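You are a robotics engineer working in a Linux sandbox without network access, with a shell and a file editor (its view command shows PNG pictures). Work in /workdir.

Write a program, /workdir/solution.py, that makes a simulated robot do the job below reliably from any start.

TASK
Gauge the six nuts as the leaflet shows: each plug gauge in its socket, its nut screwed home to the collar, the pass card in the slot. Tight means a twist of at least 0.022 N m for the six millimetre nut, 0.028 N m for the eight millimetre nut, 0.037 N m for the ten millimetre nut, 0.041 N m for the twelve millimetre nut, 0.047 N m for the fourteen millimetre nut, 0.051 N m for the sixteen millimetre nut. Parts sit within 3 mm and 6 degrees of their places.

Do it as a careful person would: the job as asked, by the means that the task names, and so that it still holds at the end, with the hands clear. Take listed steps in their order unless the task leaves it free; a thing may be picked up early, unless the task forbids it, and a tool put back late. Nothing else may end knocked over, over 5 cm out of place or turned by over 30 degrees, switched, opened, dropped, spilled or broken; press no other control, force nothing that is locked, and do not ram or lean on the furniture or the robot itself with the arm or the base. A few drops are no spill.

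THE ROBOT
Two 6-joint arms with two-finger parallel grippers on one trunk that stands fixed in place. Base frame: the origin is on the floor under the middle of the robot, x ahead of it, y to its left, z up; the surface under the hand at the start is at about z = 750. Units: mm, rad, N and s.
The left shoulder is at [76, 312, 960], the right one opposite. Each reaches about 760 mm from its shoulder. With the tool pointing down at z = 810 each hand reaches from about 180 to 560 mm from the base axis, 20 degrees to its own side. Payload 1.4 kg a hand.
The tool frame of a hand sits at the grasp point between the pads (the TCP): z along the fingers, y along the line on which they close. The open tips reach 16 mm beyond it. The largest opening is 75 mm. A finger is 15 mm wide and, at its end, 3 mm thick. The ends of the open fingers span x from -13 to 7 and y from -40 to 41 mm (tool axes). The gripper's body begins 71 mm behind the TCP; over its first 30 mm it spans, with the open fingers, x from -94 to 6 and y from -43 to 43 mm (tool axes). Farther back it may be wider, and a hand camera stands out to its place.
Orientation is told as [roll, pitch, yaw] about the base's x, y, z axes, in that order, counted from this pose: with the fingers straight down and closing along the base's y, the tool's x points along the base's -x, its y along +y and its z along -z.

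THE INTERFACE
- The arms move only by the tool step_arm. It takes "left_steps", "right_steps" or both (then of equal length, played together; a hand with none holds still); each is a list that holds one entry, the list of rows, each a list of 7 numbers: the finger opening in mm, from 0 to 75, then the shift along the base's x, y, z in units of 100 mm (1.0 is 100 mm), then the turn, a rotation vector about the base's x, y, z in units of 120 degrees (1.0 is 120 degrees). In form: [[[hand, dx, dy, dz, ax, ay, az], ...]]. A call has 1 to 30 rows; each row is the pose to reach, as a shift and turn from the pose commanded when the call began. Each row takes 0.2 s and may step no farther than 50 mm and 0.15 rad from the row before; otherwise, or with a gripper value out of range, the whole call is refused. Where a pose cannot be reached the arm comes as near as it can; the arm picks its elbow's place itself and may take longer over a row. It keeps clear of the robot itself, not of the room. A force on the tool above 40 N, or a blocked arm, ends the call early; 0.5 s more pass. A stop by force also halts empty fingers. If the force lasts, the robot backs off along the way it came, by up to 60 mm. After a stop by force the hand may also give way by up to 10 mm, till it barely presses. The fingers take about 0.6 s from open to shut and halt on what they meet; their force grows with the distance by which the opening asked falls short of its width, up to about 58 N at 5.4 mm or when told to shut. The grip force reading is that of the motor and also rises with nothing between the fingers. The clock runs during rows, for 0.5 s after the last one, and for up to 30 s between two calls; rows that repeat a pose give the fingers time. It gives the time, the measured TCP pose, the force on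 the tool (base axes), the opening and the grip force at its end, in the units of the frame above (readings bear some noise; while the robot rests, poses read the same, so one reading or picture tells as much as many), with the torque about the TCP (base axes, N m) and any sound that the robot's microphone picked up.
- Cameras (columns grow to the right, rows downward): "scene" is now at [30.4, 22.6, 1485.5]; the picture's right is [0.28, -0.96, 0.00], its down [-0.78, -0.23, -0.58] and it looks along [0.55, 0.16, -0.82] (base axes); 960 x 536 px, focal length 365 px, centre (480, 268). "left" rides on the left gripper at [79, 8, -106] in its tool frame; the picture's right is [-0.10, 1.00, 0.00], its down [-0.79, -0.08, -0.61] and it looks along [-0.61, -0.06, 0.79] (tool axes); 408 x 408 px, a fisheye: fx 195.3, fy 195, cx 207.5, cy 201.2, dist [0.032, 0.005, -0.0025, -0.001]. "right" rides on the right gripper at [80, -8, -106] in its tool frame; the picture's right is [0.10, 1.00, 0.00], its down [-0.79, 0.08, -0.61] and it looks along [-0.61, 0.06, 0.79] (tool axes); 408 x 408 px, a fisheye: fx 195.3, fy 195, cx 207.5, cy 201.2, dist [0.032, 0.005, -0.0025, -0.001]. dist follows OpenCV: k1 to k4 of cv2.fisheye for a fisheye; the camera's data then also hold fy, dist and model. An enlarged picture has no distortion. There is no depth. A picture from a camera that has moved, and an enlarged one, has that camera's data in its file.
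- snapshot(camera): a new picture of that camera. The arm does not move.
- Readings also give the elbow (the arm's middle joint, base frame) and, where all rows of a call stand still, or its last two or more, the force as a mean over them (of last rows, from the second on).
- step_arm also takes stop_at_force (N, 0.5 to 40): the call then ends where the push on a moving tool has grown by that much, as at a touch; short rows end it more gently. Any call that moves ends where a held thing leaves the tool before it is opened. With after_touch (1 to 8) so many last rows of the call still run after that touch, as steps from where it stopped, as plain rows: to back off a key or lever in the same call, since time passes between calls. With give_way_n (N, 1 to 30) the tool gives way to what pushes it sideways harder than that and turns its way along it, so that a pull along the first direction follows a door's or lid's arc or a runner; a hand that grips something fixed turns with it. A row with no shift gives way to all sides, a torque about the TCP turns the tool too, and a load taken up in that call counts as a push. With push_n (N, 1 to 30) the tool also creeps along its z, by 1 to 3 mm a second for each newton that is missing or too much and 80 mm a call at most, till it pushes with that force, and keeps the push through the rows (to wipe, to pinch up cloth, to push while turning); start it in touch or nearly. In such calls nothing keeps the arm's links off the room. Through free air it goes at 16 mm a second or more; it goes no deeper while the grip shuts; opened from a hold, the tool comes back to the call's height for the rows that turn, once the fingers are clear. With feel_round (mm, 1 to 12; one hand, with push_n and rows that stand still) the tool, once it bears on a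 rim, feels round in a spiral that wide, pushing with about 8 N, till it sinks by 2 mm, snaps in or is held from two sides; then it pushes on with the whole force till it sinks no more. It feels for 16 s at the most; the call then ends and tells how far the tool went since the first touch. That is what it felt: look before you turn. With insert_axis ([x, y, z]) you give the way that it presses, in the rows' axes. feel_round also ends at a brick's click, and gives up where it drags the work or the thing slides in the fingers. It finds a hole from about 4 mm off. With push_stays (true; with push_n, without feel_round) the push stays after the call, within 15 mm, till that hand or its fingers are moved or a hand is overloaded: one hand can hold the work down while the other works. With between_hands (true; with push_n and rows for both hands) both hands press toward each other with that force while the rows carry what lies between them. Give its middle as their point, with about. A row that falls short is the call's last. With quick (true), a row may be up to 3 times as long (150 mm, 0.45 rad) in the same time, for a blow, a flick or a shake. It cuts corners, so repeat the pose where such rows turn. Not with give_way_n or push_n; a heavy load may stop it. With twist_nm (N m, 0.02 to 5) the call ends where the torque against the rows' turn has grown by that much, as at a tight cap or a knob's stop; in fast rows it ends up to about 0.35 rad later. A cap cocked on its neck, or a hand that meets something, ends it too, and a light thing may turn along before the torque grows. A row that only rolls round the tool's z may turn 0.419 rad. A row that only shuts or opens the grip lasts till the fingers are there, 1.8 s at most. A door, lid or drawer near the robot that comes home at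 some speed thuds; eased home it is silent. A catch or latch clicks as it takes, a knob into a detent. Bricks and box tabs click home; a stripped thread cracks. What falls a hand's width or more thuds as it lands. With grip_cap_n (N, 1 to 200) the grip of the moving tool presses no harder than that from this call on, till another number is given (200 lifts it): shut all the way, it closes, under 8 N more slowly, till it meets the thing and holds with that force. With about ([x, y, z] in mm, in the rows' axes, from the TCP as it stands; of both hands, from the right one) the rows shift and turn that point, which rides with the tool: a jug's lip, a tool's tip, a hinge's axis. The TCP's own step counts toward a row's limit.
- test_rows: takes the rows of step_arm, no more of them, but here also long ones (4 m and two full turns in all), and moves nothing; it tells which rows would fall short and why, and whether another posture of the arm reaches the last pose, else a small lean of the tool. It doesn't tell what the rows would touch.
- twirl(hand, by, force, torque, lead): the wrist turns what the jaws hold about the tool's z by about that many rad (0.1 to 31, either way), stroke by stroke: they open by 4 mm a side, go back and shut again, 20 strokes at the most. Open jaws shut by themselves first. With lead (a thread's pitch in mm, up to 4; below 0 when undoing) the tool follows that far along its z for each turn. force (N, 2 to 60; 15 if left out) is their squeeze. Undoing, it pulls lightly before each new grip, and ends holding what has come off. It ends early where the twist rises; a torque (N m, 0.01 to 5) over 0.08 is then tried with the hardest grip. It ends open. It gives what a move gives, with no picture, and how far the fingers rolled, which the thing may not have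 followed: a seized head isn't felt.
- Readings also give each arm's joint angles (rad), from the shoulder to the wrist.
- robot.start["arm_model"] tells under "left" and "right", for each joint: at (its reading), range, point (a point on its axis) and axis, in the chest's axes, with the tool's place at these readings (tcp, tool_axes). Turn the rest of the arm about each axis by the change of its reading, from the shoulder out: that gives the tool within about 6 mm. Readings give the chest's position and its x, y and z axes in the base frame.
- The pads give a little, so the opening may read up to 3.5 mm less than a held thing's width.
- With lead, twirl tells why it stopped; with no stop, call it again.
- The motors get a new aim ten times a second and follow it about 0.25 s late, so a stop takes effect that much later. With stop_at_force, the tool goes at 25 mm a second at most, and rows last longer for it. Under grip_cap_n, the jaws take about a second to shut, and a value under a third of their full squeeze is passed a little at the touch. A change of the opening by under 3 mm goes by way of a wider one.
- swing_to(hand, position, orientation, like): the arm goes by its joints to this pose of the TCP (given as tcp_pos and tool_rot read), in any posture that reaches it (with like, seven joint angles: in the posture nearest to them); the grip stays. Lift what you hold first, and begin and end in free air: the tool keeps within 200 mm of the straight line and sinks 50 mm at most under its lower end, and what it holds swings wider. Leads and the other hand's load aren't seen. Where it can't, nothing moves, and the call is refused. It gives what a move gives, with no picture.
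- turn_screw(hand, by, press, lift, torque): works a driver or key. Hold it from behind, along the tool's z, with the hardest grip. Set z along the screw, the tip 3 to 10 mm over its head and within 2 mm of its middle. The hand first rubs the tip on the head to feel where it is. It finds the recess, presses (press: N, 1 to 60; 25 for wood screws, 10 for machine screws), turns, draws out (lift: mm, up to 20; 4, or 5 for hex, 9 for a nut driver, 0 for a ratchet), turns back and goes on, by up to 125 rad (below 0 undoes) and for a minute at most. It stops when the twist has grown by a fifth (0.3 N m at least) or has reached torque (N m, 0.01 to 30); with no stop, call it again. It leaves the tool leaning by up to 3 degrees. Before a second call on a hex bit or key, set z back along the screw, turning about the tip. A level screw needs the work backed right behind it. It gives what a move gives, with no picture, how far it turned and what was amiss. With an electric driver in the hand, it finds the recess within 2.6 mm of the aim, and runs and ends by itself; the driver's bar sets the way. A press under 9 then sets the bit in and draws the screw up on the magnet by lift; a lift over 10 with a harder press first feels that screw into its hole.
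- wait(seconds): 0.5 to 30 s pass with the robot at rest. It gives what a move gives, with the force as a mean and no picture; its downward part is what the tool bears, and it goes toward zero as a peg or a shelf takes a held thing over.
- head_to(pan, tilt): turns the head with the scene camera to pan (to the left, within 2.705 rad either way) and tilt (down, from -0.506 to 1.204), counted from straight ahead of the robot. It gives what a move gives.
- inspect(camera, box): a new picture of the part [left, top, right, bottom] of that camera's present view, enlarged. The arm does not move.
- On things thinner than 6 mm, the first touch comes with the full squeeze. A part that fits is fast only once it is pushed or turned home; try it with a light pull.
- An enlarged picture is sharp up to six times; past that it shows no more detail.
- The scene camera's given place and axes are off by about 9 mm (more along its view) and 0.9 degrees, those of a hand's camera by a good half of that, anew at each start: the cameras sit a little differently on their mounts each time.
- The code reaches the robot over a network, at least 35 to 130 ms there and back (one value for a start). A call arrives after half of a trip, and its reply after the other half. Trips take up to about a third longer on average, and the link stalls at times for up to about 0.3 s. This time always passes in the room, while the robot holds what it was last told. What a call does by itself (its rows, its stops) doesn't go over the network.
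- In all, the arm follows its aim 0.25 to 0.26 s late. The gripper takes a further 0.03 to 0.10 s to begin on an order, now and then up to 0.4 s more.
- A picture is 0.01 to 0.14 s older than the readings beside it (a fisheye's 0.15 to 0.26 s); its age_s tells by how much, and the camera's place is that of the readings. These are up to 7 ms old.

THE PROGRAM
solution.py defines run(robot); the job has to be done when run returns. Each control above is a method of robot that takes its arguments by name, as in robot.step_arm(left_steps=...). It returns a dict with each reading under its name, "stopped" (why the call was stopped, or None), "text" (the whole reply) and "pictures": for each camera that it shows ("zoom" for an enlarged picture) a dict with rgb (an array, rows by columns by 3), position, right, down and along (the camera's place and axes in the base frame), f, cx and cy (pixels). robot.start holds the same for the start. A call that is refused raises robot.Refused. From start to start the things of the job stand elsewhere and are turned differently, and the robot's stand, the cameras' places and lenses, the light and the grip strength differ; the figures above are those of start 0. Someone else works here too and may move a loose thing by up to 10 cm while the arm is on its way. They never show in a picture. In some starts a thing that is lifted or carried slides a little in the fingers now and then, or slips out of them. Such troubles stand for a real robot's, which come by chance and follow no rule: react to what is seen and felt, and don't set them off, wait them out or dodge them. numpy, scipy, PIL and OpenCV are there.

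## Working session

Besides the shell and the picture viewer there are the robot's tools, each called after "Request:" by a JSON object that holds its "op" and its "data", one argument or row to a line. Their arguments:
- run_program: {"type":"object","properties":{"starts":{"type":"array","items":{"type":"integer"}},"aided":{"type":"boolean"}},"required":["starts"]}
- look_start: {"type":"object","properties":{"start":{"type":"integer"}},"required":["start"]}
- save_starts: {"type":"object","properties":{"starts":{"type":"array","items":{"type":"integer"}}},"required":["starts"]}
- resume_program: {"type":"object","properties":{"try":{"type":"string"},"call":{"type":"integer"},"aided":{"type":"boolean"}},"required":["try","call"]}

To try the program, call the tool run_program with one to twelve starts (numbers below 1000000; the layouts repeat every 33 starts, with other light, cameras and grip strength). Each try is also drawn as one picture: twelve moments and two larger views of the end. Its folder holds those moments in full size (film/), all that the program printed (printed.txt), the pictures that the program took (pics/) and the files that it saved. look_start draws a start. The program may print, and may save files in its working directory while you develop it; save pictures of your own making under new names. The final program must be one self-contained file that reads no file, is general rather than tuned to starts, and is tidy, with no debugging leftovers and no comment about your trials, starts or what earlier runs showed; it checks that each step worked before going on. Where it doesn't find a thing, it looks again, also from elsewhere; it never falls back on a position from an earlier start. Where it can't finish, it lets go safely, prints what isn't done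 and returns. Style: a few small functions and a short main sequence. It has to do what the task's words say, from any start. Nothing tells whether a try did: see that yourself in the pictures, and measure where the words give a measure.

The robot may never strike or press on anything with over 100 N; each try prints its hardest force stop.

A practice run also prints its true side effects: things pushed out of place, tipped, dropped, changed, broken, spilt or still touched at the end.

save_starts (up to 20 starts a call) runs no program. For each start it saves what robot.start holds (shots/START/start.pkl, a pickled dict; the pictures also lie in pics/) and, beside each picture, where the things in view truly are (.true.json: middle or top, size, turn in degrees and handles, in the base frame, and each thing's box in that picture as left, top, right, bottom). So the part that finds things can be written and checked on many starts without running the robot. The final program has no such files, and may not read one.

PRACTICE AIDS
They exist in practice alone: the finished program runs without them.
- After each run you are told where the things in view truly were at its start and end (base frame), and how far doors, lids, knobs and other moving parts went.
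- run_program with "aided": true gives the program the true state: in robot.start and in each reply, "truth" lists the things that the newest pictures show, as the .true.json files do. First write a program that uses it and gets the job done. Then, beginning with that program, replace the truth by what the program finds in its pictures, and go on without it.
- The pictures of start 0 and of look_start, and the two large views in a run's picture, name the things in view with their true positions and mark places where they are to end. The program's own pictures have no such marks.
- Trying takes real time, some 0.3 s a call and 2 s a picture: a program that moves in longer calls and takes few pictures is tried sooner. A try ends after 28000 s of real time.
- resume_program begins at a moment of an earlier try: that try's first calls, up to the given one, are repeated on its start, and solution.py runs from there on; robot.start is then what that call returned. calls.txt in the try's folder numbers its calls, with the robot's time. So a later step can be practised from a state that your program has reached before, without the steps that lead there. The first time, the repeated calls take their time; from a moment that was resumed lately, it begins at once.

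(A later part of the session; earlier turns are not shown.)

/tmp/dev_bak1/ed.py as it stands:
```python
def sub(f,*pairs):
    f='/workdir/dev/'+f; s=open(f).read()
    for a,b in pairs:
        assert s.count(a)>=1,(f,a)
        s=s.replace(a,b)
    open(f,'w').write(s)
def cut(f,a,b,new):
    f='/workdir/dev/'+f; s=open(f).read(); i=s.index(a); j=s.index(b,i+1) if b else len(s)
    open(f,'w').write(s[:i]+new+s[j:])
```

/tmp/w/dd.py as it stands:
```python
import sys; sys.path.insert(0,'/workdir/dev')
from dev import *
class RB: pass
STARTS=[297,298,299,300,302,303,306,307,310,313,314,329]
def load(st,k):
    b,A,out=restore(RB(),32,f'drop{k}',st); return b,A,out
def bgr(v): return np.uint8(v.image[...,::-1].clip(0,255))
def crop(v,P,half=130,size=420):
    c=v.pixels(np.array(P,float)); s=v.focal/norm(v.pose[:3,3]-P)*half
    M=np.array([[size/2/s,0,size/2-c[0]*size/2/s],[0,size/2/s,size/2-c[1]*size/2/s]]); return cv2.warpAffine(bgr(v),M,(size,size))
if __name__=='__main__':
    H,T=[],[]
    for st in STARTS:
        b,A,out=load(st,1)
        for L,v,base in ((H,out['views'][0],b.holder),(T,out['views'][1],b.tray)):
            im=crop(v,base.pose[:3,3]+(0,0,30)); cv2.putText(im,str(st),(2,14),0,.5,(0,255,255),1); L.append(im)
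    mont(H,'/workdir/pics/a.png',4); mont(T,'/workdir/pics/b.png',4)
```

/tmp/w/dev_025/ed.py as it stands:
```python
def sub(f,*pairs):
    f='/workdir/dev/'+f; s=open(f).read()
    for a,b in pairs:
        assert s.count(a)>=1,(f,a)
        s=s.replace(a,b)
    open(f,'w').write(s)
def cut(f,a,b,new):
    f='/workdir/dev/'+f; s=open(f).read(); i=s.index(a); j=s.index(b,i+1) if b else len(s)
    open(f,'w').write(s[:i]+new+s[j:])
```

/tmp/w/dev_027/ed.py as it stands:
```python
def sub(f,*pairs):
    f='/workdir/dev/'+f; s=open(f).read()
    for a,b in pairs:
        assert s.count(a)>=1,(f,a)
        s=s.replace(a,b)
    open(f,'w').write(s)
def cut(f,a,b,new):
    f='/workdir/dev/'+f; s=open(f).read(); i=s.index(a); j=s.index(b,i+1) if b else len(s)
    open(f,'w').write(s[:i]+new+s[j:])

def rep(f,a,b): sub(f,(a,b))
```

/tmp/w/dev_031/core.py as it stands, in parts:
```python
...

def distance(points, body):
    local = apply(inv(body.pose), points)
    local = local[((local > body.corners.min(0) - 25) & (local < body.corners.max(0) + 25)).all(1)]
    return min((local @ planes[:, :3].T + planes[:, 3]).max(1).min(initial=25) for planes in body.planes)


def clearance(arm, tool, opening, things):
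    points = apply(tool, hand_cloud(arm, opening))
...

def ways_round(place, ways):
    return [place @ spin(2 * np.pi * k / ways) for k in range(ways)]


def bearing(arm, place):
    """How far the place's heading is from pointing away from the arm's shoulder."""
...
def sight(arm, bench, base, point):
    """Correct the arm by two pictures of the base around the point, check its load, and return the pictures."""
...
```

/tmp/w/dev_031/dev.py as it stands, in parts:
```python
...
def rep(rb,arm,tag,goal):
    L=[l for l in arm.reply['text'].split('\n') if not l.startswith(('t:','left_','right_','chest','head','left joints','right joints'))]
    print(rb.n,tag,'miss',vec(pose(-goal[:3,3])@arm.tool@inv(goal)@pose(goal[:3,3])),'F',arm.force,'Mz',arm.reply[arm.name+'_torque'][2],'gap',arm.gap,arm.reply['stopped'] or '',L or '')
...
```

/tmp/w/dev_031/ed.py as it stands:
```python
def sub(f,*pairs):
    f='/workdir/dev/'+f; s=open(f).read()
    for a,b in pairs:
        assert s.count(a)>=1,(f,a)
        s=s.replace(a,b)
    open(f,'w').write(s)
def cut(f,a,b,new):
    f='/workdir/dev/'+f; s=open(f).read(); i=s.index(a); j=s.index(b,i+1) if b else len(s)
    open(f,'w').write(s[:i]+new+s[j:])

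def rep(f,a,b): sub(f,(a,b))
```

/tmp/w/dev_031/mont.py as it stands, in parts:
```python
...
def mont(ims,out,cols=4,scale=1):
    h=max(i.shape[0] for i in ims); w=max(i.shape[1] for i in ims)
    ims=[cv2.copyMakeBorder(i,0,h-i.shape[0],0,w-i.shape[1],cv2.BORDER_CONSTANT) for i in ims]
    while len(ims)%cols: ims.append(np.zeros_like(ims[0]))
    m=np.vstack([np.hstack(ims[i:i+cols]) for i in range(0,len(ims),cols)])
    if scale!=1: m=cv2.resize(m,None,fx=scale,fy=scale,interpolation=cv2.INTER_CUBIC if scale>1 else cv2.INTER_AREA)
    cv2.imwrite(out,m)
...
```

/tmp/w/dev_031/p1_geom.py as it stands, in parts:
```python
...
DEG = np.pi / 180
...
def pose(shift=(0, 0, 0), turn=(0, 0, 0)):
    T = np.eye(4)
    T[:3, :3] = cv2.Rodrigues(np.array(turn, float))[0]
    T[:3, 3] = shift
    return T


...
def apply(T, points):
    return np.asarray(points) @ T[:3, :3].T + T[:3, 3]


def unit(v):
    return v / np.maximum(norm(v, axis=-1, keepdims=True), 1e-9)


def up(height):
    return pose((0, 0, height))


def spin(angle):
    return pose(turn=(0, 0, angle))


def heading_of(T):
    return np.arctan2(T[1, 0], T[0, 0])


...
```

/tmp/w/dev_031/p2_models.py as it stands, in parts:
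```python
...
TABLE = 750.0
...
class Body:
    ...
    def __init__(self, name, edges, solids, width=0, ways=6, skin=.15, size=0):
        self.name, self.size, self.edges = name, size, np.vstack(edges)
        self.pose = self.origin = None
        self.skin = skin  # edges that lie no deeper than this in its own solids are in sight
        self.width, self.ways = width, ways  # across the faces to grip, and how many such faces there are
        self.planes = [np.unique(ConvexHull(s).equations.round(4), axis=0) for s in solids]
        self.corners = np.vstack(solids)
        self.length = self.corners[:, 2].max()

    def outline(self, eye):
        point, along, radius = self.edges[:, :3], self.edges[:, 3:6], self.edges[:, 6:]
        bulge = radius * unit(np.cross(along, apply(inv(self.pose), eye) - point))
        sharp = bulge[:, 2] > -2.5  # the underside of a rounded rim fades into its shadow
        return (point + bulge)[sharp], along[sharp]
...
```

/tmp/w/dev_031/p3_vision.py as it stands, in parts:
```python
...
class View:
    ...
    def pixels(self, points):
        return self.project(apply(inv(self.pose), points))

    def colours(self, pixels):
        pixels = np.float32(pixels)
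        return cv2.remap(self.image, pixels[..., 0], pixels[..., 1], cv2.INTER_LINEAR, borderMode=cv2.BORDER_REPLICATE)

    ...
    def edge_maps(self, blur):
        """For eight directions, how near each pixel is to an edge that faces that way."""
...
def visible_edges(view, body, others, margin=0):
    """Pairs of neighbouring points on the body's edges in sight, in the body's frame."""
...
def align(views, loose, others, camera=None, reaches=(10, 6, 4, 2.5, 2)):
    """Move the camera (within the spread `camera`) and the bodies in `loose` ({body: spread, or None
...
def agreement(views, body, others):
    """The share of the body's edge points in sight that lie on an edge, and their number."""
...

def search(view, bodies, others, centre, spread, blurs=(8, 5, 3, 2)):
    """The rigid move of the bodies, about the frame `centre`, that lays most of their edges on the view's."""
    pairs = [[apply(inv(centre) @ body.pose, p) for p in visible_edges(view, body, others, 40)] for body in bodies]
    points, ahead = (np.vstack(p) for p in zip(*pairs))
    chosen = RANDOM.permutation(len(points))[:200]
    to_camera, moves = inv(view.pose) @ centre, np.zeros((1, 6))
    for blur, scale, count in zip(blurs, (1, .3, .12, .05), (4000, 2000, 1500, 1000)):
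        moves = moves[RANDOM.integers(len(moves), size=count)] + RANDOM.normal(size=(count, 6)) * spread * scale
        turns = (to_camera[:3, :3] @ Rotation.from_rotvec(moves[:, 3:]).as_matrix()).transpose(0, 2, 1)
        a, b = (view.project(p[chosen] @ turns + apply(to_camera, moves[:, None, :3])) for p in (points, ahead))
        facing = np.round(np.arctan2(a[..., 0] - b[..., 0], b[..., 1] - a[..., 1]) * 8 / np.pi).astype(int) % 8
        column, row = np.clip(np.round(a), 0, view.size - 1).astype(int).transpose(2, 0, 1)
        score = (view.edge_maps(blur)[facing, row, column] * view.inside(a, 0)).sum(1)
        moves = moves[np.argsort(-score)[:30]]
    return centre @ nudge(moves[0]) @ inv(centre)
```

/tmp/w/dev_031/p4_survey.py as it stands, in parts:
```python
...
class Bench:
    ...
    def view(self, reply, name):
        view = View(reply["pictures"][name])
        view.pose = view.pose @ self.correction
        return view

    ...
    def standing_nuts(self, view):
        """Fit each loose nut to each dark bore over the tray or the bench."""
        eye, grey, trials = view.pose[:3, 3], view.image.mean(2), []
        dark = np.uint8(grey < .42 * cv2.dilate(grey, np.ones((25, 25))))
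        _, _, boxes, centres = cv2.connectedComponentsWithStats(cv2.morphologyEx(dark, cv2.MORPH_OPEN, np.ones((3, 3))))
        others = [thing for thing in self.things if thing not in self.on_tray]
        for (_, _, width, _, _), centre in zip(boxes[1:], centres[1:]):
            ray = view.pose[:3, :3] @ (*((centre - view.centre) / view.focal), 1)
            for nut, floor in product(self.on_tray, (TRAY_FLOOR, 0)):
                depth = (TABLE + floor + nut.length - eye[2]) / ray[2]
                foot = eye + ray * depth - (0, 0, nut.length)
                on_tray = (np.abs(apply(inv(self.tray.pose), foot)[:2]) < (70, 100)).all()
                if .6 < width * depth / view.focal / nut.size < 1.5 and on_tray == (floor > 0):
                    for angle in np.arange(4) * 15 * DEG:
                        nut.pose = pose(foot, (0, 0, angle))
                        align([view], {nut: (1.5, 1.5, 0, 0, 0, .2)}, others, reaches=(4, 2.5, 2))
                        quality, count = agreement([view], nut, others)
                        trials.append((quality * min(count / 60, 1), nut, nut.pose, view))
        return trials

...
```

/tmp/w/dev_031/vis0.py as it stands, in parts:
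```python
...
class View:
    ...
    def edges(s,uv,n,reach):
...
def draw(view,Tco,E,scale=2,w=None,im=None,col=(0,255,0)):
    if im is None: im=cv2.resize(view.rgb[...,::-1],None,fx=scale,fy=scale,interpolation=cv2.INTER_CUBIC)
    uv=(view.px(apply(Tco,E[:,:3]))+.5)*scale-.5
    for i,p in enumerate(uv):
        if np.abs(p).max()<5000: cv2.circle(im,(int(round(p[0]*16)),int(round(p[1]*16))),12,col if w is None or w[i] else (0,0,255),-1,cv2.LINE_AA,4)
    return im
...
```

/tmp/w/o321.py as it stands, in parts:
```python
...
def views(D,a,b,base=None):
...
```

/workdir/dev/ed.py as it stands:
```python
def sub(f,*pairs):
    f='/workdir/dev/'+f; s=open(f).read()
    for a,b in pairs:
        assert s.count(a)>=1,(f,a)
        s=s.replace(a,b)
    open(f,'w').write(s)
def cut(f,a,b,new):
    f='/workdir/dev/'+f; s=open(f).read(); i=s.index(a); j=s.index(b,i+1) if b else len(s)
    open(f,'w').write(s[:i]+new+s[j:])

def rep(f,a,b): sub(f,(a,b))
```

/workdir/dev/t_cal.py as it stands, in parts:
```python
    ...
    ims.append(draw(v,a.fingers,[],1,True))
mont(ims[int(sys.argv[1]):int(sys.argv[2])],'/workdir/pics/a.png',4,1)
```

```bash
cd /workdir/dev; python3 - <<'E'
from ed import *
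# geometry helpers
rep('p6_plan.py','''def ways_round(place, ways):
    return [place @ spin(2 * np.pi * k / ways) for k in range(ways)]


''','')
rep('p1_geom.py','''def heading_of(T):''','''def ways_round(place, ways):
    return [place @ spin(2 * np.pi * k / ways) for k in range(ways)]


def heading_of(T):''')
rep('p2_models.py','''        self.length = self.corners[:, 2].max()

''','''        self.length = self.corners[:, 2].max()

    def middle(self):
        return apply(self.pose, (0, 0, self.length / 2))

''')
rep('p3_vision.py','''    def colours(self, pixels):''','''    def point_at(self, pixel, height):
        eye, ray = self.pose[:3, 3], self.pose[:3, :3] @ (*((pixel - self.centre) / self.focal), 1)
        return eye + ray * (height - eye[2]) / ray[2]

    def colours(self, pixels):''')
rep('p3_vision.py','''def search(view, bodies''','''def facing(a, b):
    """Which of the edge maps holds the edges that run from these pixels to those."""
    return np.round(np.arctan2(a[..., 0] - b[..., 0], b[..., 1] - a[..., 1]) * 8 / np.pi).astype(int) % 8


def search(view, bodies''')
rep('p3_vision.py','''        facing = np.round(np.arctan2(a[..., 0] - b[..., 0], b[..., 1] - a[..., 1]) * 8 / np.pi).astype(int) % 8
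''','')
rep('p3_vision.py','[facing, row, column]','[facing(a, b), row, column]')
open('p3b_fallen.py','w').write('''# ---------------------------------------------------------------- finding a part that has fallen

ANY_WAY = (2, 2, 2, .12, .12, .2)


def glimpses(view, part, things, near, count=8, stride=3):
    """Poses round that point, at any angle, in which the part's edges lie on some that no known thing explains."""
    middle = pose((*near[:2], TABLE + 25))
    centre, scale = view.pixels(middle[:3, 3]), view.focal / norm((view.pose - middle)[:3, 3])
    unexplained = np.ones(view.size[::-1], np.float32)
    for thing in things:
        if thing.pose is not None and thing.name not in ("holder", "tray", part.name):
            hull = cv2.convexHull(np.int32(view.pixels(apply(thing.pose, thing.corners))))
            cv2.fillConvexPoly(unexplained, hull, .5 * (thing.name == "fixture"))
    maps = view.edge_maps(max(scale, 2)) * cv2.erode(unexplained, np.ones((7, 7)))
    maps, (width, height), scores = np.pad(maps, ((0, 0), (300, 300), (300, 300))), view.size, []
    turns = [way @ pose(turn=(tilt, 0, 0)) @ up(-part.length / 2) for tilt in np.array([0, 15, 35, 55, 75, 90]) * DEG
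             for way in ways_round(np.eye(4), int(np.sin(tilt) * max(.6 * part.length, 20)) + 1)]
    for turn in turns:
        part.pose = middle @ turn
        a, b = (view.pixels(apply(part.pose, points)) for points in visible_edges(view, part, [], 300))
        marks = np.c_[facing(a, b), np.round(a - centre + 300).astype(int)]
        marks = marks[np.unique(marks // (1, 3 * scale, 3 * scale), axis=0, return_index=True)[1]]
        scores.append(sum(maps[k, v:v + height:stride, u:u + width:stride] for k, u, v in marks) / len(marks) ** .5)
    grid = np.stack(np.meshgrid(np.arange(0, width, stride), np.arange(0, height, stride)), -1)
    score, places = np.max(scores, 0) * np.exp(-(norm(grid - centre, axis=2) / scale / 170) ** 2), []
    for _ in range(count):
        best = np.unravel_index(score.argmax(), score.shape)
        places.append(pose(view.point_at(grid[best], middle[2, 3])) @ turns[np.argmax([s[best] for s in scores])])
        score[norm(grid - grid[best], axis=2) < .4 * part.width * scale] = 0
    return places


def distance(points, body):
    local = apply(inv(body.pose), points)
    local = local[((local > body.corners.min(0) - 25) & (local < body.corners.max(0) + 25)).all(1)]
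    return min((local @ planes[:, :3].T + planes[:, 3]).max(1).min(initial=25) for planes in body.planes)


def let_down(view, part, bases):
    """Slide the part along the line of sight till it rests on something."""
    ray = unit(part.middle() - view.pose[:3, 3])
    part.pose = pose(-40 * ray) @ part.pose
    for _ in range(30):
        points = apply(part.pose, np.vstack([part.corners, part.edges[:, :3]]))
        gap = min(points[:, 2].min() - TABLE, *(distance(points, base) for base in bases))
        part.pose = pose(gap * ray) @ part.pose


def lay_flat(part):
    """Turn the part on to its nearest face. Returns the spread of the moves that keep it there."""
    place = max(ways_round(part.pose @ up(part.length / 2), 6), key=lambda way: way[2, 1])
    if place[2, 2] < 0 and "nut" in part.name:
        place = place @ pose(turn=(0, np.pi, 0))
    normal = np.eye(3)[1 + place[2, 1:3].argmax()]
    turn = unit(np.cross(normal, place[2, :3])) * np.arccos(min(normal @ place[2, :3], 1))
    part.pose = place @ pose(turn=turn) @ up(-part.length / 2)
    return np.r_[2 * (1 - normal), .2 * normal]


def fit_fallen(views, part, starts, others, bases):
    """Fit the part from each of these poses, askew or flat on a face, and keep the best. Returns how well it fits."""
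    fits, part.pivot = [], part.length / 2
    for start in starts:
        part.pose = start
        align(views, {part: ANY_WAY}, others, reaches=(8, 5, 3, 2))
        fits.append((sureness(views, part, others) - .06, part.pose))
        spread = lay_flat(part)
        let_down(views[0], part, bases)
        align(views, {part: spread}, others, reaches=(5, 3, 2))
        fits.append((sureness(views, part, others), part.pose))
    quality, part.pose = max(fits, key=lambda fit: fit[0])
    part.pivot = 0
    return quality


''')
rep('p6_plan.py','''def distance(points, body):
    local = apply(inv(body.pose), points)
    local = local[((local > body.corners.min(0) - 25) & (local < body.corners.max(0) + 25)).all(1)]
    return min((local @ planes[:, :3].T + planes[:, 3]).max(1).min(initial=25) for planes in body.planes)


''','')
rep('p3_vision.py','''def facing(a, b):''','''def sureness(views, body, others):
    """The agreement, marked down where little of the body is in sight."""
    quality, count = agreement(views, body, others)
    return quality * min(count / 60, 1)


def facing(a, b):''')
rep('p4_survey.py','''                        quality, count = agreement([view], nut, others)
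                        trials.append((quality * min(count / 60, 1), nut, nut.pose, view))''','''                        trials.append((sureness([view], nut, others), nut, nut.pose, view))''')
E
cat > build.sh <<'E'
#!/bin/bash
cd /workdir/dev; cat p1_geom.py p2_models.py p3_vision.py p3b_fallen.py p4_survey.py p5_arm.py p6_plan.py p7_work.py $(ls p7b_*.py 2>/dev/null) p8_nuts.py p9_main.py > core.py
E
./build.sh; grep -n "def facing" -A3 dev.py; sed -i '/^def facing/,+2d' dev.py
cd /tmp/w; cat > seek3.py <<'E'
from dd import *
def case(i):
    s=pickle.load(open(f'/tmp/w/drops/{i:02d}.pkl','rb'))
    for v in s['views']+sum(s['hand'],[]): v.image=np.float32(v.image)
    s['part']=[t for t in s['b'].things if t.name==s['name']][0]; return s
def seek(v,b,part,near):
    bases=(b.fixture,b.holder,b.tray); T=[]
    for rank,place in enumerate(glimpses(v,part,b.things,near)):
        part.pose=place; let_down(v,part,bases); place=part.pose
        T.append((fit_fallen([v],part,[place@spin(a*DEG) for a in (0,20,40)],b.things,bases),rank,part.pose))
    return sorted(T,key=lambda t:-t[0])
def tilt(p): return np.arccos(np.clip(p.pose[2,2],-1,1))/DEG
if __name__=='__main__':
  R={}
  for i in range(int(sys.argv[1]),48,2):
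    s=case(i); v=s['views'][0]; part=s['part']; b=s['b']; t0=time.time()
    T=seek(v,b,part,s['origin'][:3,3]); part.pose=T[0][2]; c=part.middle(); R[i]=T
    wrong=[x[0] for x in T if norm(apply(x[2],(0,0,part.length/2))-s['centre'])>18]
    print(i,s['st'],'%-9s'%s['name'],'q%.2f rank %d'%T[0][:2],'false %.2f'%max(wrong+[0]),'err',(c-s['centre']).round(1),'tilt %.0f'%tilt(part),s['tilt'],'%.1fs'%(time.time()-t0),flush=True)
  pickle.dump(R,open(f'seek{sys.argv[1]}.pkl','wb'))
E
(python3 seek3.py 0 > s1a.txt 2>&1 &); python3 seek3.py 1 > s1b.txt 2>&1; sleep 25; cat s1a.txt s1b.txt
```

```text
41:def facing(a,T,off=0):
42-    rad=np.arctan2(T[1,3]-300*a.side,T[0,3]-60)+off
43-    return T@spin(np.round(wrap(rad-heading_of(T))/(60*DEG))*60*DEG)
0 297 M8 gauge  q0.74 rank 7 false 0.74 err [-5.2 -2.7 19.9] tilt 18 0 1.9s
2 297 M16 gauge q0.90 rank 0 false 0.69 err [ 0.2 -0.4  0.5] tilt 90 90 1.8s
4 298 M12 gauge q0.87 rank 2 false 0.69 err [-0.4  0.2  0.5] tilt 90 90 1.6s
6 298 M8 gauge  q0.78 rank 0 false 0.78 err [-6.   0.9 19. ] tilt 13 6 1.7s
8 299 M6 gauge  q0.65 rank 0 false 0.65 err [  1.7 -46.8  -5. ] tilt 90 90 1.8s
10 299 M8 gauge  q0.92 rank 2 false 0.62 err [0.2 0.3 0.5] tilt 90 90 1.8s
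12 300 M8 gauge  q0.96 rank 0 false 0.45 err [0.2 0.7 0.1] tilt 0 0 1.8s
14 300 M6 gauge  q0.65 rank 0 false 0.65 err [-85.6  -1.4  32.5] tilt 0 90 1.7s
16 302 M12 gauge q0.91 rank 0 false 0.59 err [-0.2  0.1  0.4] tilt 89 90 1.8s
18 302 M8 gauge  q0.64 rank 6 false 0.62 err [-0.7  1.   0.5] tilt 90 90 1.8s
20 303 M8 gauge  q0.58 rank 6 false 0.58 err [-61.   27.4  -6. ] tilt 90 90 1.8s
22 303 M10 gauge q0.79 rank 0 false 0.48 err [-5.  -0.9 10.8] tilt 16 15 1.8s
24 306 M10 gauge q0.57 rank 2 false 0.57 err [ 4.9 -1.8  6.9] tilt 76 95 1.7s
26 306 M14 gauge q0.95 rank 0 false 0.45 err [ 0.7 -0.   0. ] tilt 0 0 1.6s
28 307 M10 gauge q0.88 rank 2 false 0.50 err [-0.4  0.3  0.7] tilt 92 90 1.8s
30 307 M14 gauge q0.92 rank 0 false 0.70 err [-0.1  0.1  0.5] tilt 90 90 1.8s
32 310 M10 gauge q0.76 rank 0 false 0.75 err [ 0.9  1.  -0.9] tilt 91 90 1.9s
34 310 M16 gauge q0.98 rank 0 false 0.75 err [0.8 0.7 0.5] tilt 90 90 1.9s
36 313 M14 gauge q0.97 rank 1 false 0.73 err [0.8 0.5 0.5] tilt 90 90 1.9s
38 313 M12 gauge q0.69 rank 6 false 0.69 err [ -5.3 -12.3  15.4] tilt 54 73 1.8s
40 314 M10 gauge q0.83 rank 0 false 0.60 err [-3.3 -0.9  5.9] tilt 92 90 1.7s
42 314 M12 gauge q0.87 rank 0 false 0.75 err [-1.  -0.2  0.5] tilt 89 90 1.7s
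44 329 M10 gauge q0.94 rank 0 false 0.56 err [0.  0.  0.5] tilt 90 90 1.8s
46 329 M16 gauge q0.89 rank 2 false 0.77 err [-0.7  0.1  1.2] tilt 89 90 1.8s
1 297 M14 nut   q0.84 rank 1 false 0.51 err [0.4 0.1 0. ] tilt 0 0 1.4s
3 297 M6 nut    q0.81 rank 4 false 0.53 err [-0.3  0.2  0. ] tilt 0 0 1.1s
5 298 M10 nut   q0.81 rank 1 false 0.54 err [-0. -1.  0.] tilt 0 0 1.1s
7 298 M12 nut   q0.86 rank 0 false 0.38 err [ 0.2 -0.4  0. ] tilt 0 0 1.0s
9 299 M6 nut    q0.88 rank 0 false 0.50 err [-0.2  0.4  0.7] tilt 0 0 1.0s
11 299 M16 nut   q0.87 rank 0 false 0.51 err [-0.1  0.6  0. ] tilt 90 90 1.3s
13 300 M14 nut   q0.94 rank 0 false 0.47 err [-0.3 -0.5 -0. ] tilt 0 0 1.4s
15 300 M12 nut   q0.82 rank 0 false 0.64 err [-0.9  1.7  3. ] tilt 67 66 1.2s
17 302 M10 nut   q0.89 rank 0 false 0.42 err [0.3 0.  0. ] tilt 0 0 1.3s
19 302 M12 nut   q0.96 rank 0 false 0.68 err [-0.   0.6 -0.5] tilt 90 90 1.2s
21 303 M16 nut   q0.98 rank 0 false 0.60 err [ 0.1 -0.3  0. ] tilt 90 90 1.5s
23 303 M8 nut    q0.90 rank 0 false 0.58 err [-0.1 -1.2 -0.5] tilt 90 90 1.2s
25 306 M8 nut    q0.90 rank 0 false 0.51 err [ 0.   0.6 -0.5] tilt 90 90 1.2s
27 306 M6 nut    q0.81 rank 0 false 0.57 err [ 0.2  0.4 -0. ] tilt 0 0 1.2s
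29 307 M10 nut   q0.89 rank 0 false 0.59 err [0.1 0.1 0. ] tilt 0 0 1.3s
31 307 M14 nut   q0.95 rank 0 false 0.53 err [-0.4  0.2  0. ] tilt 0 0 1.3s
33 310 M14 nut   q0.86 rank 0 false 0.62 err [-0.4  0.1 -0.3] tilt 85 90 1.3s
35 310 M8 nut    q0.91 rank 0 false 0.71 err [ 0.  -0.6 -0.5] tilt 90 90 1.1s
37 313 M6 nut    q0.97 rank 3 false 0.54 err [-0.2  0.7  0. ] tilt 90 90 1.2s
39 313 M14 nut   q0.89 rank 0 false 0.42 err [0.  0.2 0. ] tilt 90 90 1.3s
41 314 M8 nut    q0.89 rank 1 false 0.62 err [0.3 0.  0. ] tilt 0 0 1.2s
43 314 M12 nut   q0.80 rank 0 false 0.48 err [-0.  -0.2  0. ] tilt 0 0 1.2s
45 329 M12 nut   q0.59 rank 1 false 0.47 err [-0.3 -0.4  0. ] tilt 0 0 1.2s
47 329 M14 nut   q0.86 rank 0 false 0.39 err [-0.2 -0.6  0. ] tilt 90 90 1.3s
```

```bash
cd /tmp/w; cat > seek4.py <<'E'
from seek3 import *
R=pickle.load(open('seek0.pkl','rb')); ims=[]
for i,T in R.items():
    s=case(i); v=s['views'][0]; part=s['part']; b=s['b']
    good=[t for t in T if norm(apply(t[2],(0,0,part.length/2))-s['centre'])<18][:1]; bad=[t for t in T if norm(apply(t[2],(0,0,part.length/2))-s['centre'])>=18][:2]
    L=[]
    for t in good+bad:
        P=apply(t[2],[(0,0,z) for z in np.arange(5,56,5.)]); C=v.colours(v.pixels(P)[None])[0]
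        L.append('%s %.2f %s'%('OK ' if any(t is g for g in good) else 'bad',t[0],np.median(C,0).round().astype(int)))
    print(i,s['name'],*L,sep=' | ')
    if i in (8,14,20,24,32,34,36,38,40,42,46,18):
        part.pose=T[0][2] if i in (8,14,20,24,38,40,18) else bad[0][2]; im=draw(v,[part],b.things,1)
        c=v.pixels(part.middle()).astype(int); im=np.pad(im,((200,200),(200,200),(0,0)))[c[1]+50:c[1]+350,c[0]+50:c[0]+350]; im=cv2.resize(im,None,fx=1.4,fy=1.4); cv2.putText(im,f'{i} {part.name}',(2,14),0,.5,(0,255,255),1); ims.append(im)
mont(ims,'/workdir/pics/a.png',4)
E
python3 seek4.py
```

```text
0 | M8 gauge | bad 0.74 [138  98  25] | bad 0.51 [56 47 29]
2 | M16 gauge | OK  0.90 [211 176 227] | bad 0.69 [212 176 227] | bad 0.60 [72 50 32]
4 | M12 gauge | OK  0.87 [ 54 129  67] | bad 0.69 [ 55 131  68] | bad 0.61 [ 53 129  65]
6 | M8 gauge | bad 0.78 [109  94  29] | bad 0.53 [49 41 25]
8 | M6 gauge | OK  0.55 [253 250 248] | bad 0.65 [40 63 52] | bad 0.64 [40 63 53]
10 | M8 gauge | OK  0.92 [249 243 179] | bad 0.62 [254 254 212] | bad 0.56 [254 254 213]
12 | M8 gauge | OK  0.96 [117  88  22] | bad 0.45 [41 37 22] | bad 0.45 [41 37 22]
14 | M6 gauge | bad 0.65 [115  88  25] | bad 0.62 [115  87  22]
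16 | M12 gauge | OK  0.91 [192 254 197] | bad 0.59 [190 253 197] | bad 0.54 [197 253 204]
18 | M8 gauge | OK  0.64 [250 247 152] | bad 0.62 [253 250 161] | bad 0.55 [251 246 155]
20 | M8 gauge | bad 0.58 [75 63 40] | bad 0.57 [73 62 39]
22 | M10 gauge | OK  0.79 [170  60  35] | bad 0.48 [255 240 187] | bad 0.46 [33 69 58]
24 | M10 gauge | OK  0.57 [225  62  52] | bad 0.57 [86 49 31] | bad 0.52 [224  62  51]
26 | M14 gauge | OK  0.95 [ 54  62 106] | bad 0.45 [22 43 37] | bad 0.44 [121 153 146]
28 | M10 gauge | OK  0.88 [253 143 129] | bad 0.50 [255 228 159] | bad 0.48 [254 223 153]
30 | M14 gauge | OK  0.92 [164 206 254] | bad 0.70 [166 207 255] | bad 0.61 [155 197 254]
32 | M10 gauge | OK  0.76 [249 127 118] | bad 0.75 [249 128 117] | bad 0.58 [233 123 111]
34 | M16 gauge | OK  0.98 [203 168 242] | bad 0.75 [203 168 242] | bad 0.64 [201 166 241]
36 | M14 gauge | OK  0.97 [191 226 254] | bad 0.73 [190 225 254] | bad 0.64 [191 225 254]
38 | M12 gauge | bad 0.69 [ 69 166  82] | bad 0.64 [55 59 42]
40 | M10 gauge | OK  0.83 [245 130 121] | bad 0.60 [101  71  44] | bad 0.43 [32 68 56]
42 | M12 gauge | OK  0.87 [147 238 166] | bad 0.75 [147 238 165] | bad 0.61 [147 236 166]
44 | M10 gauge | OK  0.94 [251 220 212] | bad 0.56 [43 67 58] | bad 0.55 [253 221 213]
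46 | M16 gauge | OK  0.89 [254 237 254] | bad 0.77 [254 235 254] | bad 0.62 [252 226 220]
```

View /workdir/pics/a.png

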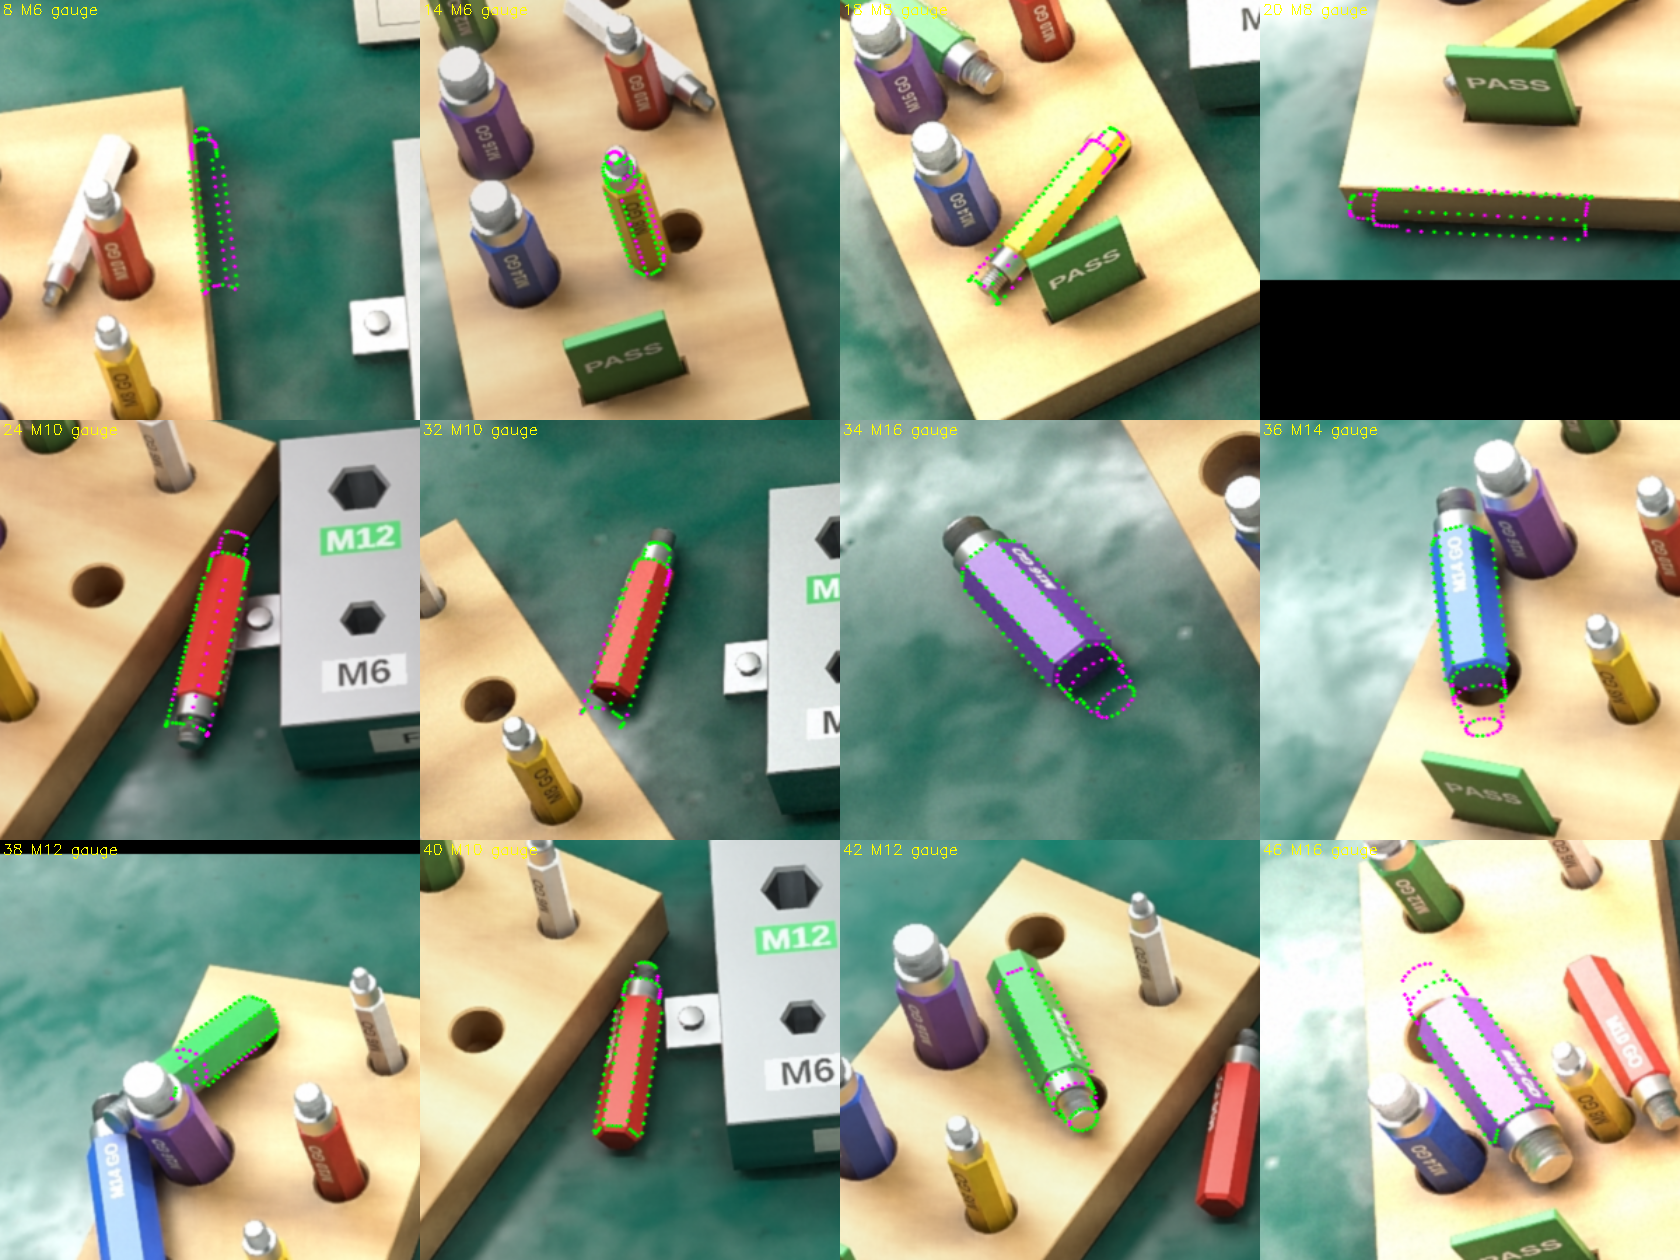

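```bash
cd /workdir/dev; python3 - <<'E'
from ed import *
s=open('p3b_fallen.py').read().rstrip('\n')+'''


def seek(view, part, near, things, bases):
    """Find the part round that point, however it lies. Returns how well it fits."""
    starts = []
    for place in glimpses(view, part, things, near):
        part.pose = place
        let_down(view, part, bases)
        starts += ways_round(part.pose, 18)[:3]
    fit_fallen([view], part, starts, things, bases)
    middle, half = part.pose @ up(part.length / 2), part.length / 2
    starts = [middle @ up(shift * half) @ pose(turn=(0, flip, 0)) @ spin(roll) @ up(-half)
              for shift, flip, roll in product((0, -.2, .2, -.4, .4), (0, np.pi), (0, .35, -.35))]
    return fit_fallen([view], part, starts, things, bases)


'''
open('p3b_fallen.py','w').write(s)
E
./build.sh; cd /tmp/w; cat > seek5.py <<'E'
from dd import *
from seek3 import case,tilt
if __name__=='__main__':
  R={}
  for i in range(48)[int(sys.argv[1])*24:][:24]:
    s=case(i); v=s['views'][0]; part=s['part']; b=s['b']; t0=time.time(); bases=(b.fixture,b.holder,b.tray)
    q=seek(v,part,s['origin'][:3,3],b.things,bases); c=part.middle(); P=R[i]=part.pose
    L=[f"{i} {s['st']} {s['name']:9} q{q:.2f} err {(c-s['centre']).round(1)} tilt {tilt(part):.0f}/{s['tilt']} {time.time()-t0:.1f}s"]
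    for V in s['hand']:
        ray=unit(c-v.pose[:3,3])
        q=fit_fallen(V,part,[pose(ray*d)@P for d in (0,5,10,15,-5)],b.things,bases)
        L.append(f"q{q:.2f} {(part.middle()-s['centre']).round(1)} {tilt(part):.0f} d{np.arccos(min(P[:3,2]@part.pose[:3,2],1))/DEG:.0f}")
    print(*L,sep=' | ',flush=True)
  pickle.dump(R,open(f'seek{sys.argv[1]}.pkl','wb'))
E
(python3 seek5.py 0 > s1a.txt 2>&1 &); python3 seek5.py 1 > s1b.txt 2>&1; sleep 10; cat s1a.txt s1b.txt
```

```text
0 297 M8 gauge  q0.80 err [-0.3 -0.1  5.6] tilt 162/0 3.0s | q0.43 [  7.   -7.4 -11.5] 90 d73 | q0.50 [ 5.2  4.6 -8.6] 164 d4
1 297 M14 nut   q0.87 err [0.2 0.2 0. ] tilt 0/0 2.3s | q0.73 [ 0.3 -0.   0. ] 0 d0
2 297 M16 gauge q0.90 err [ 0.2 -0.4  0.5] tilt 90/90 2.8s | q0.84 [-0.7 -0.8  0.5] 90 d0 | q0.88 [-0.2 -0.7  0.5] 90 d0
3 297 M6 nut    q0.82 err [ 0.6 -0.4 -0.9] tilt 176/0 2.0s | q0.58 [ 0.5 -0.9  0. ] 0 d176 | q0.57 [-1.4 -0.1  0. ] 0 d176
4 298 M12 gauge q0.87 err [-0.4  0.2  0.5] tilt 90/90 2.9s | q0.86 [-0.3  0.2  0.5] 90 d0
5 298 M10 nut   q0.82 err [-0.1 -1.   0. ] tilt 0/0 2.1s | q0.87 [-0.1 -0.6  0. ] 0 d0 | q0.80 [-0.4 -0.6  0. ] 0 d0
6 298 M8 gauge  q0.79 err [-7.4  0.8 17.7] tilt 9/6 2.7s | q0.83 [-1.4 -0.1  2.5] 6 d3 | q0.82 [-0.1 -0.2  1.4] 7 d2
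7 298 M12 nut   q0.86 err [ 0.2 -0.4  0. ] tilt 0/0 2.1s | q0.82 [ 0.2 -0.5  0. ] 0 d0 | q0.78 [-0.4 -0.5  0. ] 0 d0
8 299 M6 gauge  q0.67 err [  1.1 -46.9  -5. ] tilt 90/90 2.7s
9 299 M6 nut    q0.90 err [-0.1  0.3  0.5] tilt 0/0 2.0s | q0.68 [-0.3  0.   0.9] 0 d0 | q0.70 [-0.2 -0.3  1.4] 0 d0
10 299 M8 gauge  q0.93 err [0.3 0.3 0.5] tilt 90/90 2.7s | q0.85 [0.4 0.4 0.5] 90 d0 | q0.80 [0.2 0.4 0.5] 90 d0
11 299 M16 nut   q0.88 err [-0.1  0.6  0. ] tilt 90/90 2.2s | q0.91 [ 0.4  0.4 -1.4] 87 d3 | q0.94 [-0.   0.3  0. ] 90 d0
12 300 M8 gauge  q0.96 err [0.2 0.7 0.1] tilt 0/0 2.7s | q0.87 [-0.1  0.4  0.1] 0 d0 | q0.82 [-0.2  0.3  0.1] 0 d0
13 300 M14 nut   q0.94 err [-0.3 -0.5 -0. ] tilt 0/0 2.2s | q0.84 [-0.3 -0.4 -0. ] 0 d0 | q0.78 [-0.3 -0.3 -0. ] 0 d0
14 300 M6 gauge  q0.70 err [-85.6  -0.3  17.4] tilt 179/90 2.6s | q0.59 [-81.8   2.6   3.8] 180 d1
15 300 M12 nut   q0.90 err [-0.1  0.2  0.9] tilt 115/66 2.1s | q0.90 [ 0.1  0.3 -1.2] 113 d2 | q0.85 [ 0.2  0.6 -1.6] 110 d5
16 302 M12 gauge q0.91 err [-0.1  0.1  0.3] tilt 89/90 2.7s | q0.88 [ 1.5 -0.4 -3.4] 95 d7
17 302 M10 nut   q0.89 err [0.3 0.  0. ] tilt 0/0 2.1s
18 302 M8 gauge  q0.88 err [-0.1  0.4  0.5] tilt 90/90 2.5s | q0.86 [-0.3  0.4  0.5] 90 d0 | q0.82 [-0.4  0.4  0.5] 90 d0
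19 302 M12 nut   q0.94 err [-1.5  1.5  2.1] tilt 90/90 2.0s | q0.89 [ 1.7  0.3 -6.3] 89 d2 | q0.90 [-0.2  0.1 -0.5] 90 d180
20 303 M8 gauge  q0.61 err [-60.9  27.4  -6. ] tilt 90/90 2.6s | q0.49 [-52.9  30.9 -18.6] 90 d2 | q0.94 [-51.   29.3 -20.4] 90 d1
21 303 M16 nut   q0.98 err [-0.  -0.3  0. ] tilt 90/90 2.2s
22 303 M10 gauge q0.90 err [-2.8  2.7 -4.3] tilt 164/15 2.4s
23 303 M8 nut    q0.90 err [-0.1 -1.3 -0.5] tilt 90/90 1.9s | q0.94 [ 3.7 -1.1 -8.5] 86 d4
24 306 M10 gauge q0.61 err [-1.9 -0.3  4.6] tilt 95/95 3.0s
25 306 M8 nut    q0.90 err [ 0.   0.6 -0.5] tilt 90/90 2.2s | q0.88 [ 0.1  0.4 -0.5] 90 d0
26 306 M14 gauge q0.95 err [ 0.7 -0.   0. ] tilt 0/0 2.7s
27 306 M6 nut    q0.86 err [ 1.1 -0.1 -1.1] tilt 176/0 2.0s | q0.76 [-0.1 -0.  -0. ] 0 d176 | q0.62 [-0.1  0.1 -0. ] 0 d176
28 307 M10 gauge q0.87 err [-0.5  0.2  0.9] tilt 92/90 2.7s
29 307 M10 nut   q0.89 err [0.1 0.1 0. ] tilt 0/0 2.2s
30 307 M14 gauge q0.92 err [-0.1  0.1  0.5] tilt 90/90 2.8s | q0.93 [-0.2  0.   0.5] 90 d0 | q0.90 [-0.1  0.1  0.5] 90 d0
31 307 M14 nut   q0.95 err [-0.4  0.2  0. ] tilt 0/0 2.1s
32 310 M10 gauge q0.76 err [ 0.8  1.  -0.8] tilt 92/90 2.7s
33 310 M14 nut   q0.86 err [-0.2 -0.  -0.6] tilt 85/90 2.1s | q0.84 [ 0.2 -0.5 -2.6] 86 d1 | q0.79 [ 0.1 -0.3  0. ] 90 d175
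34 310 M16 gauge q0.98 err [0.8 0.7 0.5] tilt 90/90 2.6s | q0.90 [ 0.2 -0.3  0.5] 90 d0 | q0.88 [0.4 0.4 0.5] 90 d0
35 310 M8 nut    q0.93 err [ 0.  -0.6 -0.5] tilt 90/90 1.9s | q0.93 [  5.3   0.  -12.3] 86 d5
36 313 M14 gauge q0.95 err [0.8 0.5 0.5] tilt 90/90 2.7s | q0.85 [ 2.6  0.1 -3.8] 89 d1
37 313 M6 nut    q0.96 err [-0.2  0.7  0. ] tilt 90/90 2.1s | q0.82 [ 1.2  0.3 -4.8] 87 d3 | q0.91 [-0.6  0.2  0. ] 90 d1
38 313 M12 gauge q0.72 err [-11.1 -10.7  19.9] tilt 59/73 2.7s
39 313 M14 nut   q0.92 err [0.  0.2 0. ] tilt 90/90 2.2s | q0.88 [ 0.  -0.3  0. ] 90 d180 | q0.92 [ 0.3 -0.3  0. ] 90 d0
40 314 M10 gauge q0.85 err [-3.3 -0.8  5.9] tilt 92/90 2.8s
41 314 M8 nut    q0.89 err [0.3 0.  0. ] tilt 0/0 2.1s | q0.70 [ 0.5 -0.4  0. ] 0 d0
42 314 M12 gauge q0.87 err [-1.1 -0.3  0.6] tilt 89/90 2.7s
43 314 M12 nut   q0.80 err [-0.2 -0.2  0. ] tilt 180/0 2.0s | q0.87 [ 0.8 -0.1 -2.7] 179 d1
44 329 M10 gauge q0.94 err [0.  0.  0.5] tilt 90/90 2.5s | q0.78 [-0.3 -0.1  0.5] 90 d0 | q0.83 [-0.1  0.2  0.5] 90 d0
45 329 M12 nut   q0.60 err [-0.7 -0.4  0. ] tilt 0/0 2.0s | q0.62 [-2.1 -0.6  3.5] 1 d1 | q0.59 [-1.7 -0.6  0. ] 0 d0
46 329 M16 gauge q0.89 err [-0.8  0.   1.3] tilt 89/90 2.4s | q0.82 [-0.1  0.5  0.5] 90 d1 | q0.90 [-0.1  0.5  0.5] 90 d1
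47 329 M14 nut   q0.87 err [-0.  -0.6  0. ] tilt 90/90 1.9s | q0.90 [-0.3 -0.9  0. ] 90 d0 | q0.91 [ 0.2 -0.7 -2.6] 86 d4
```

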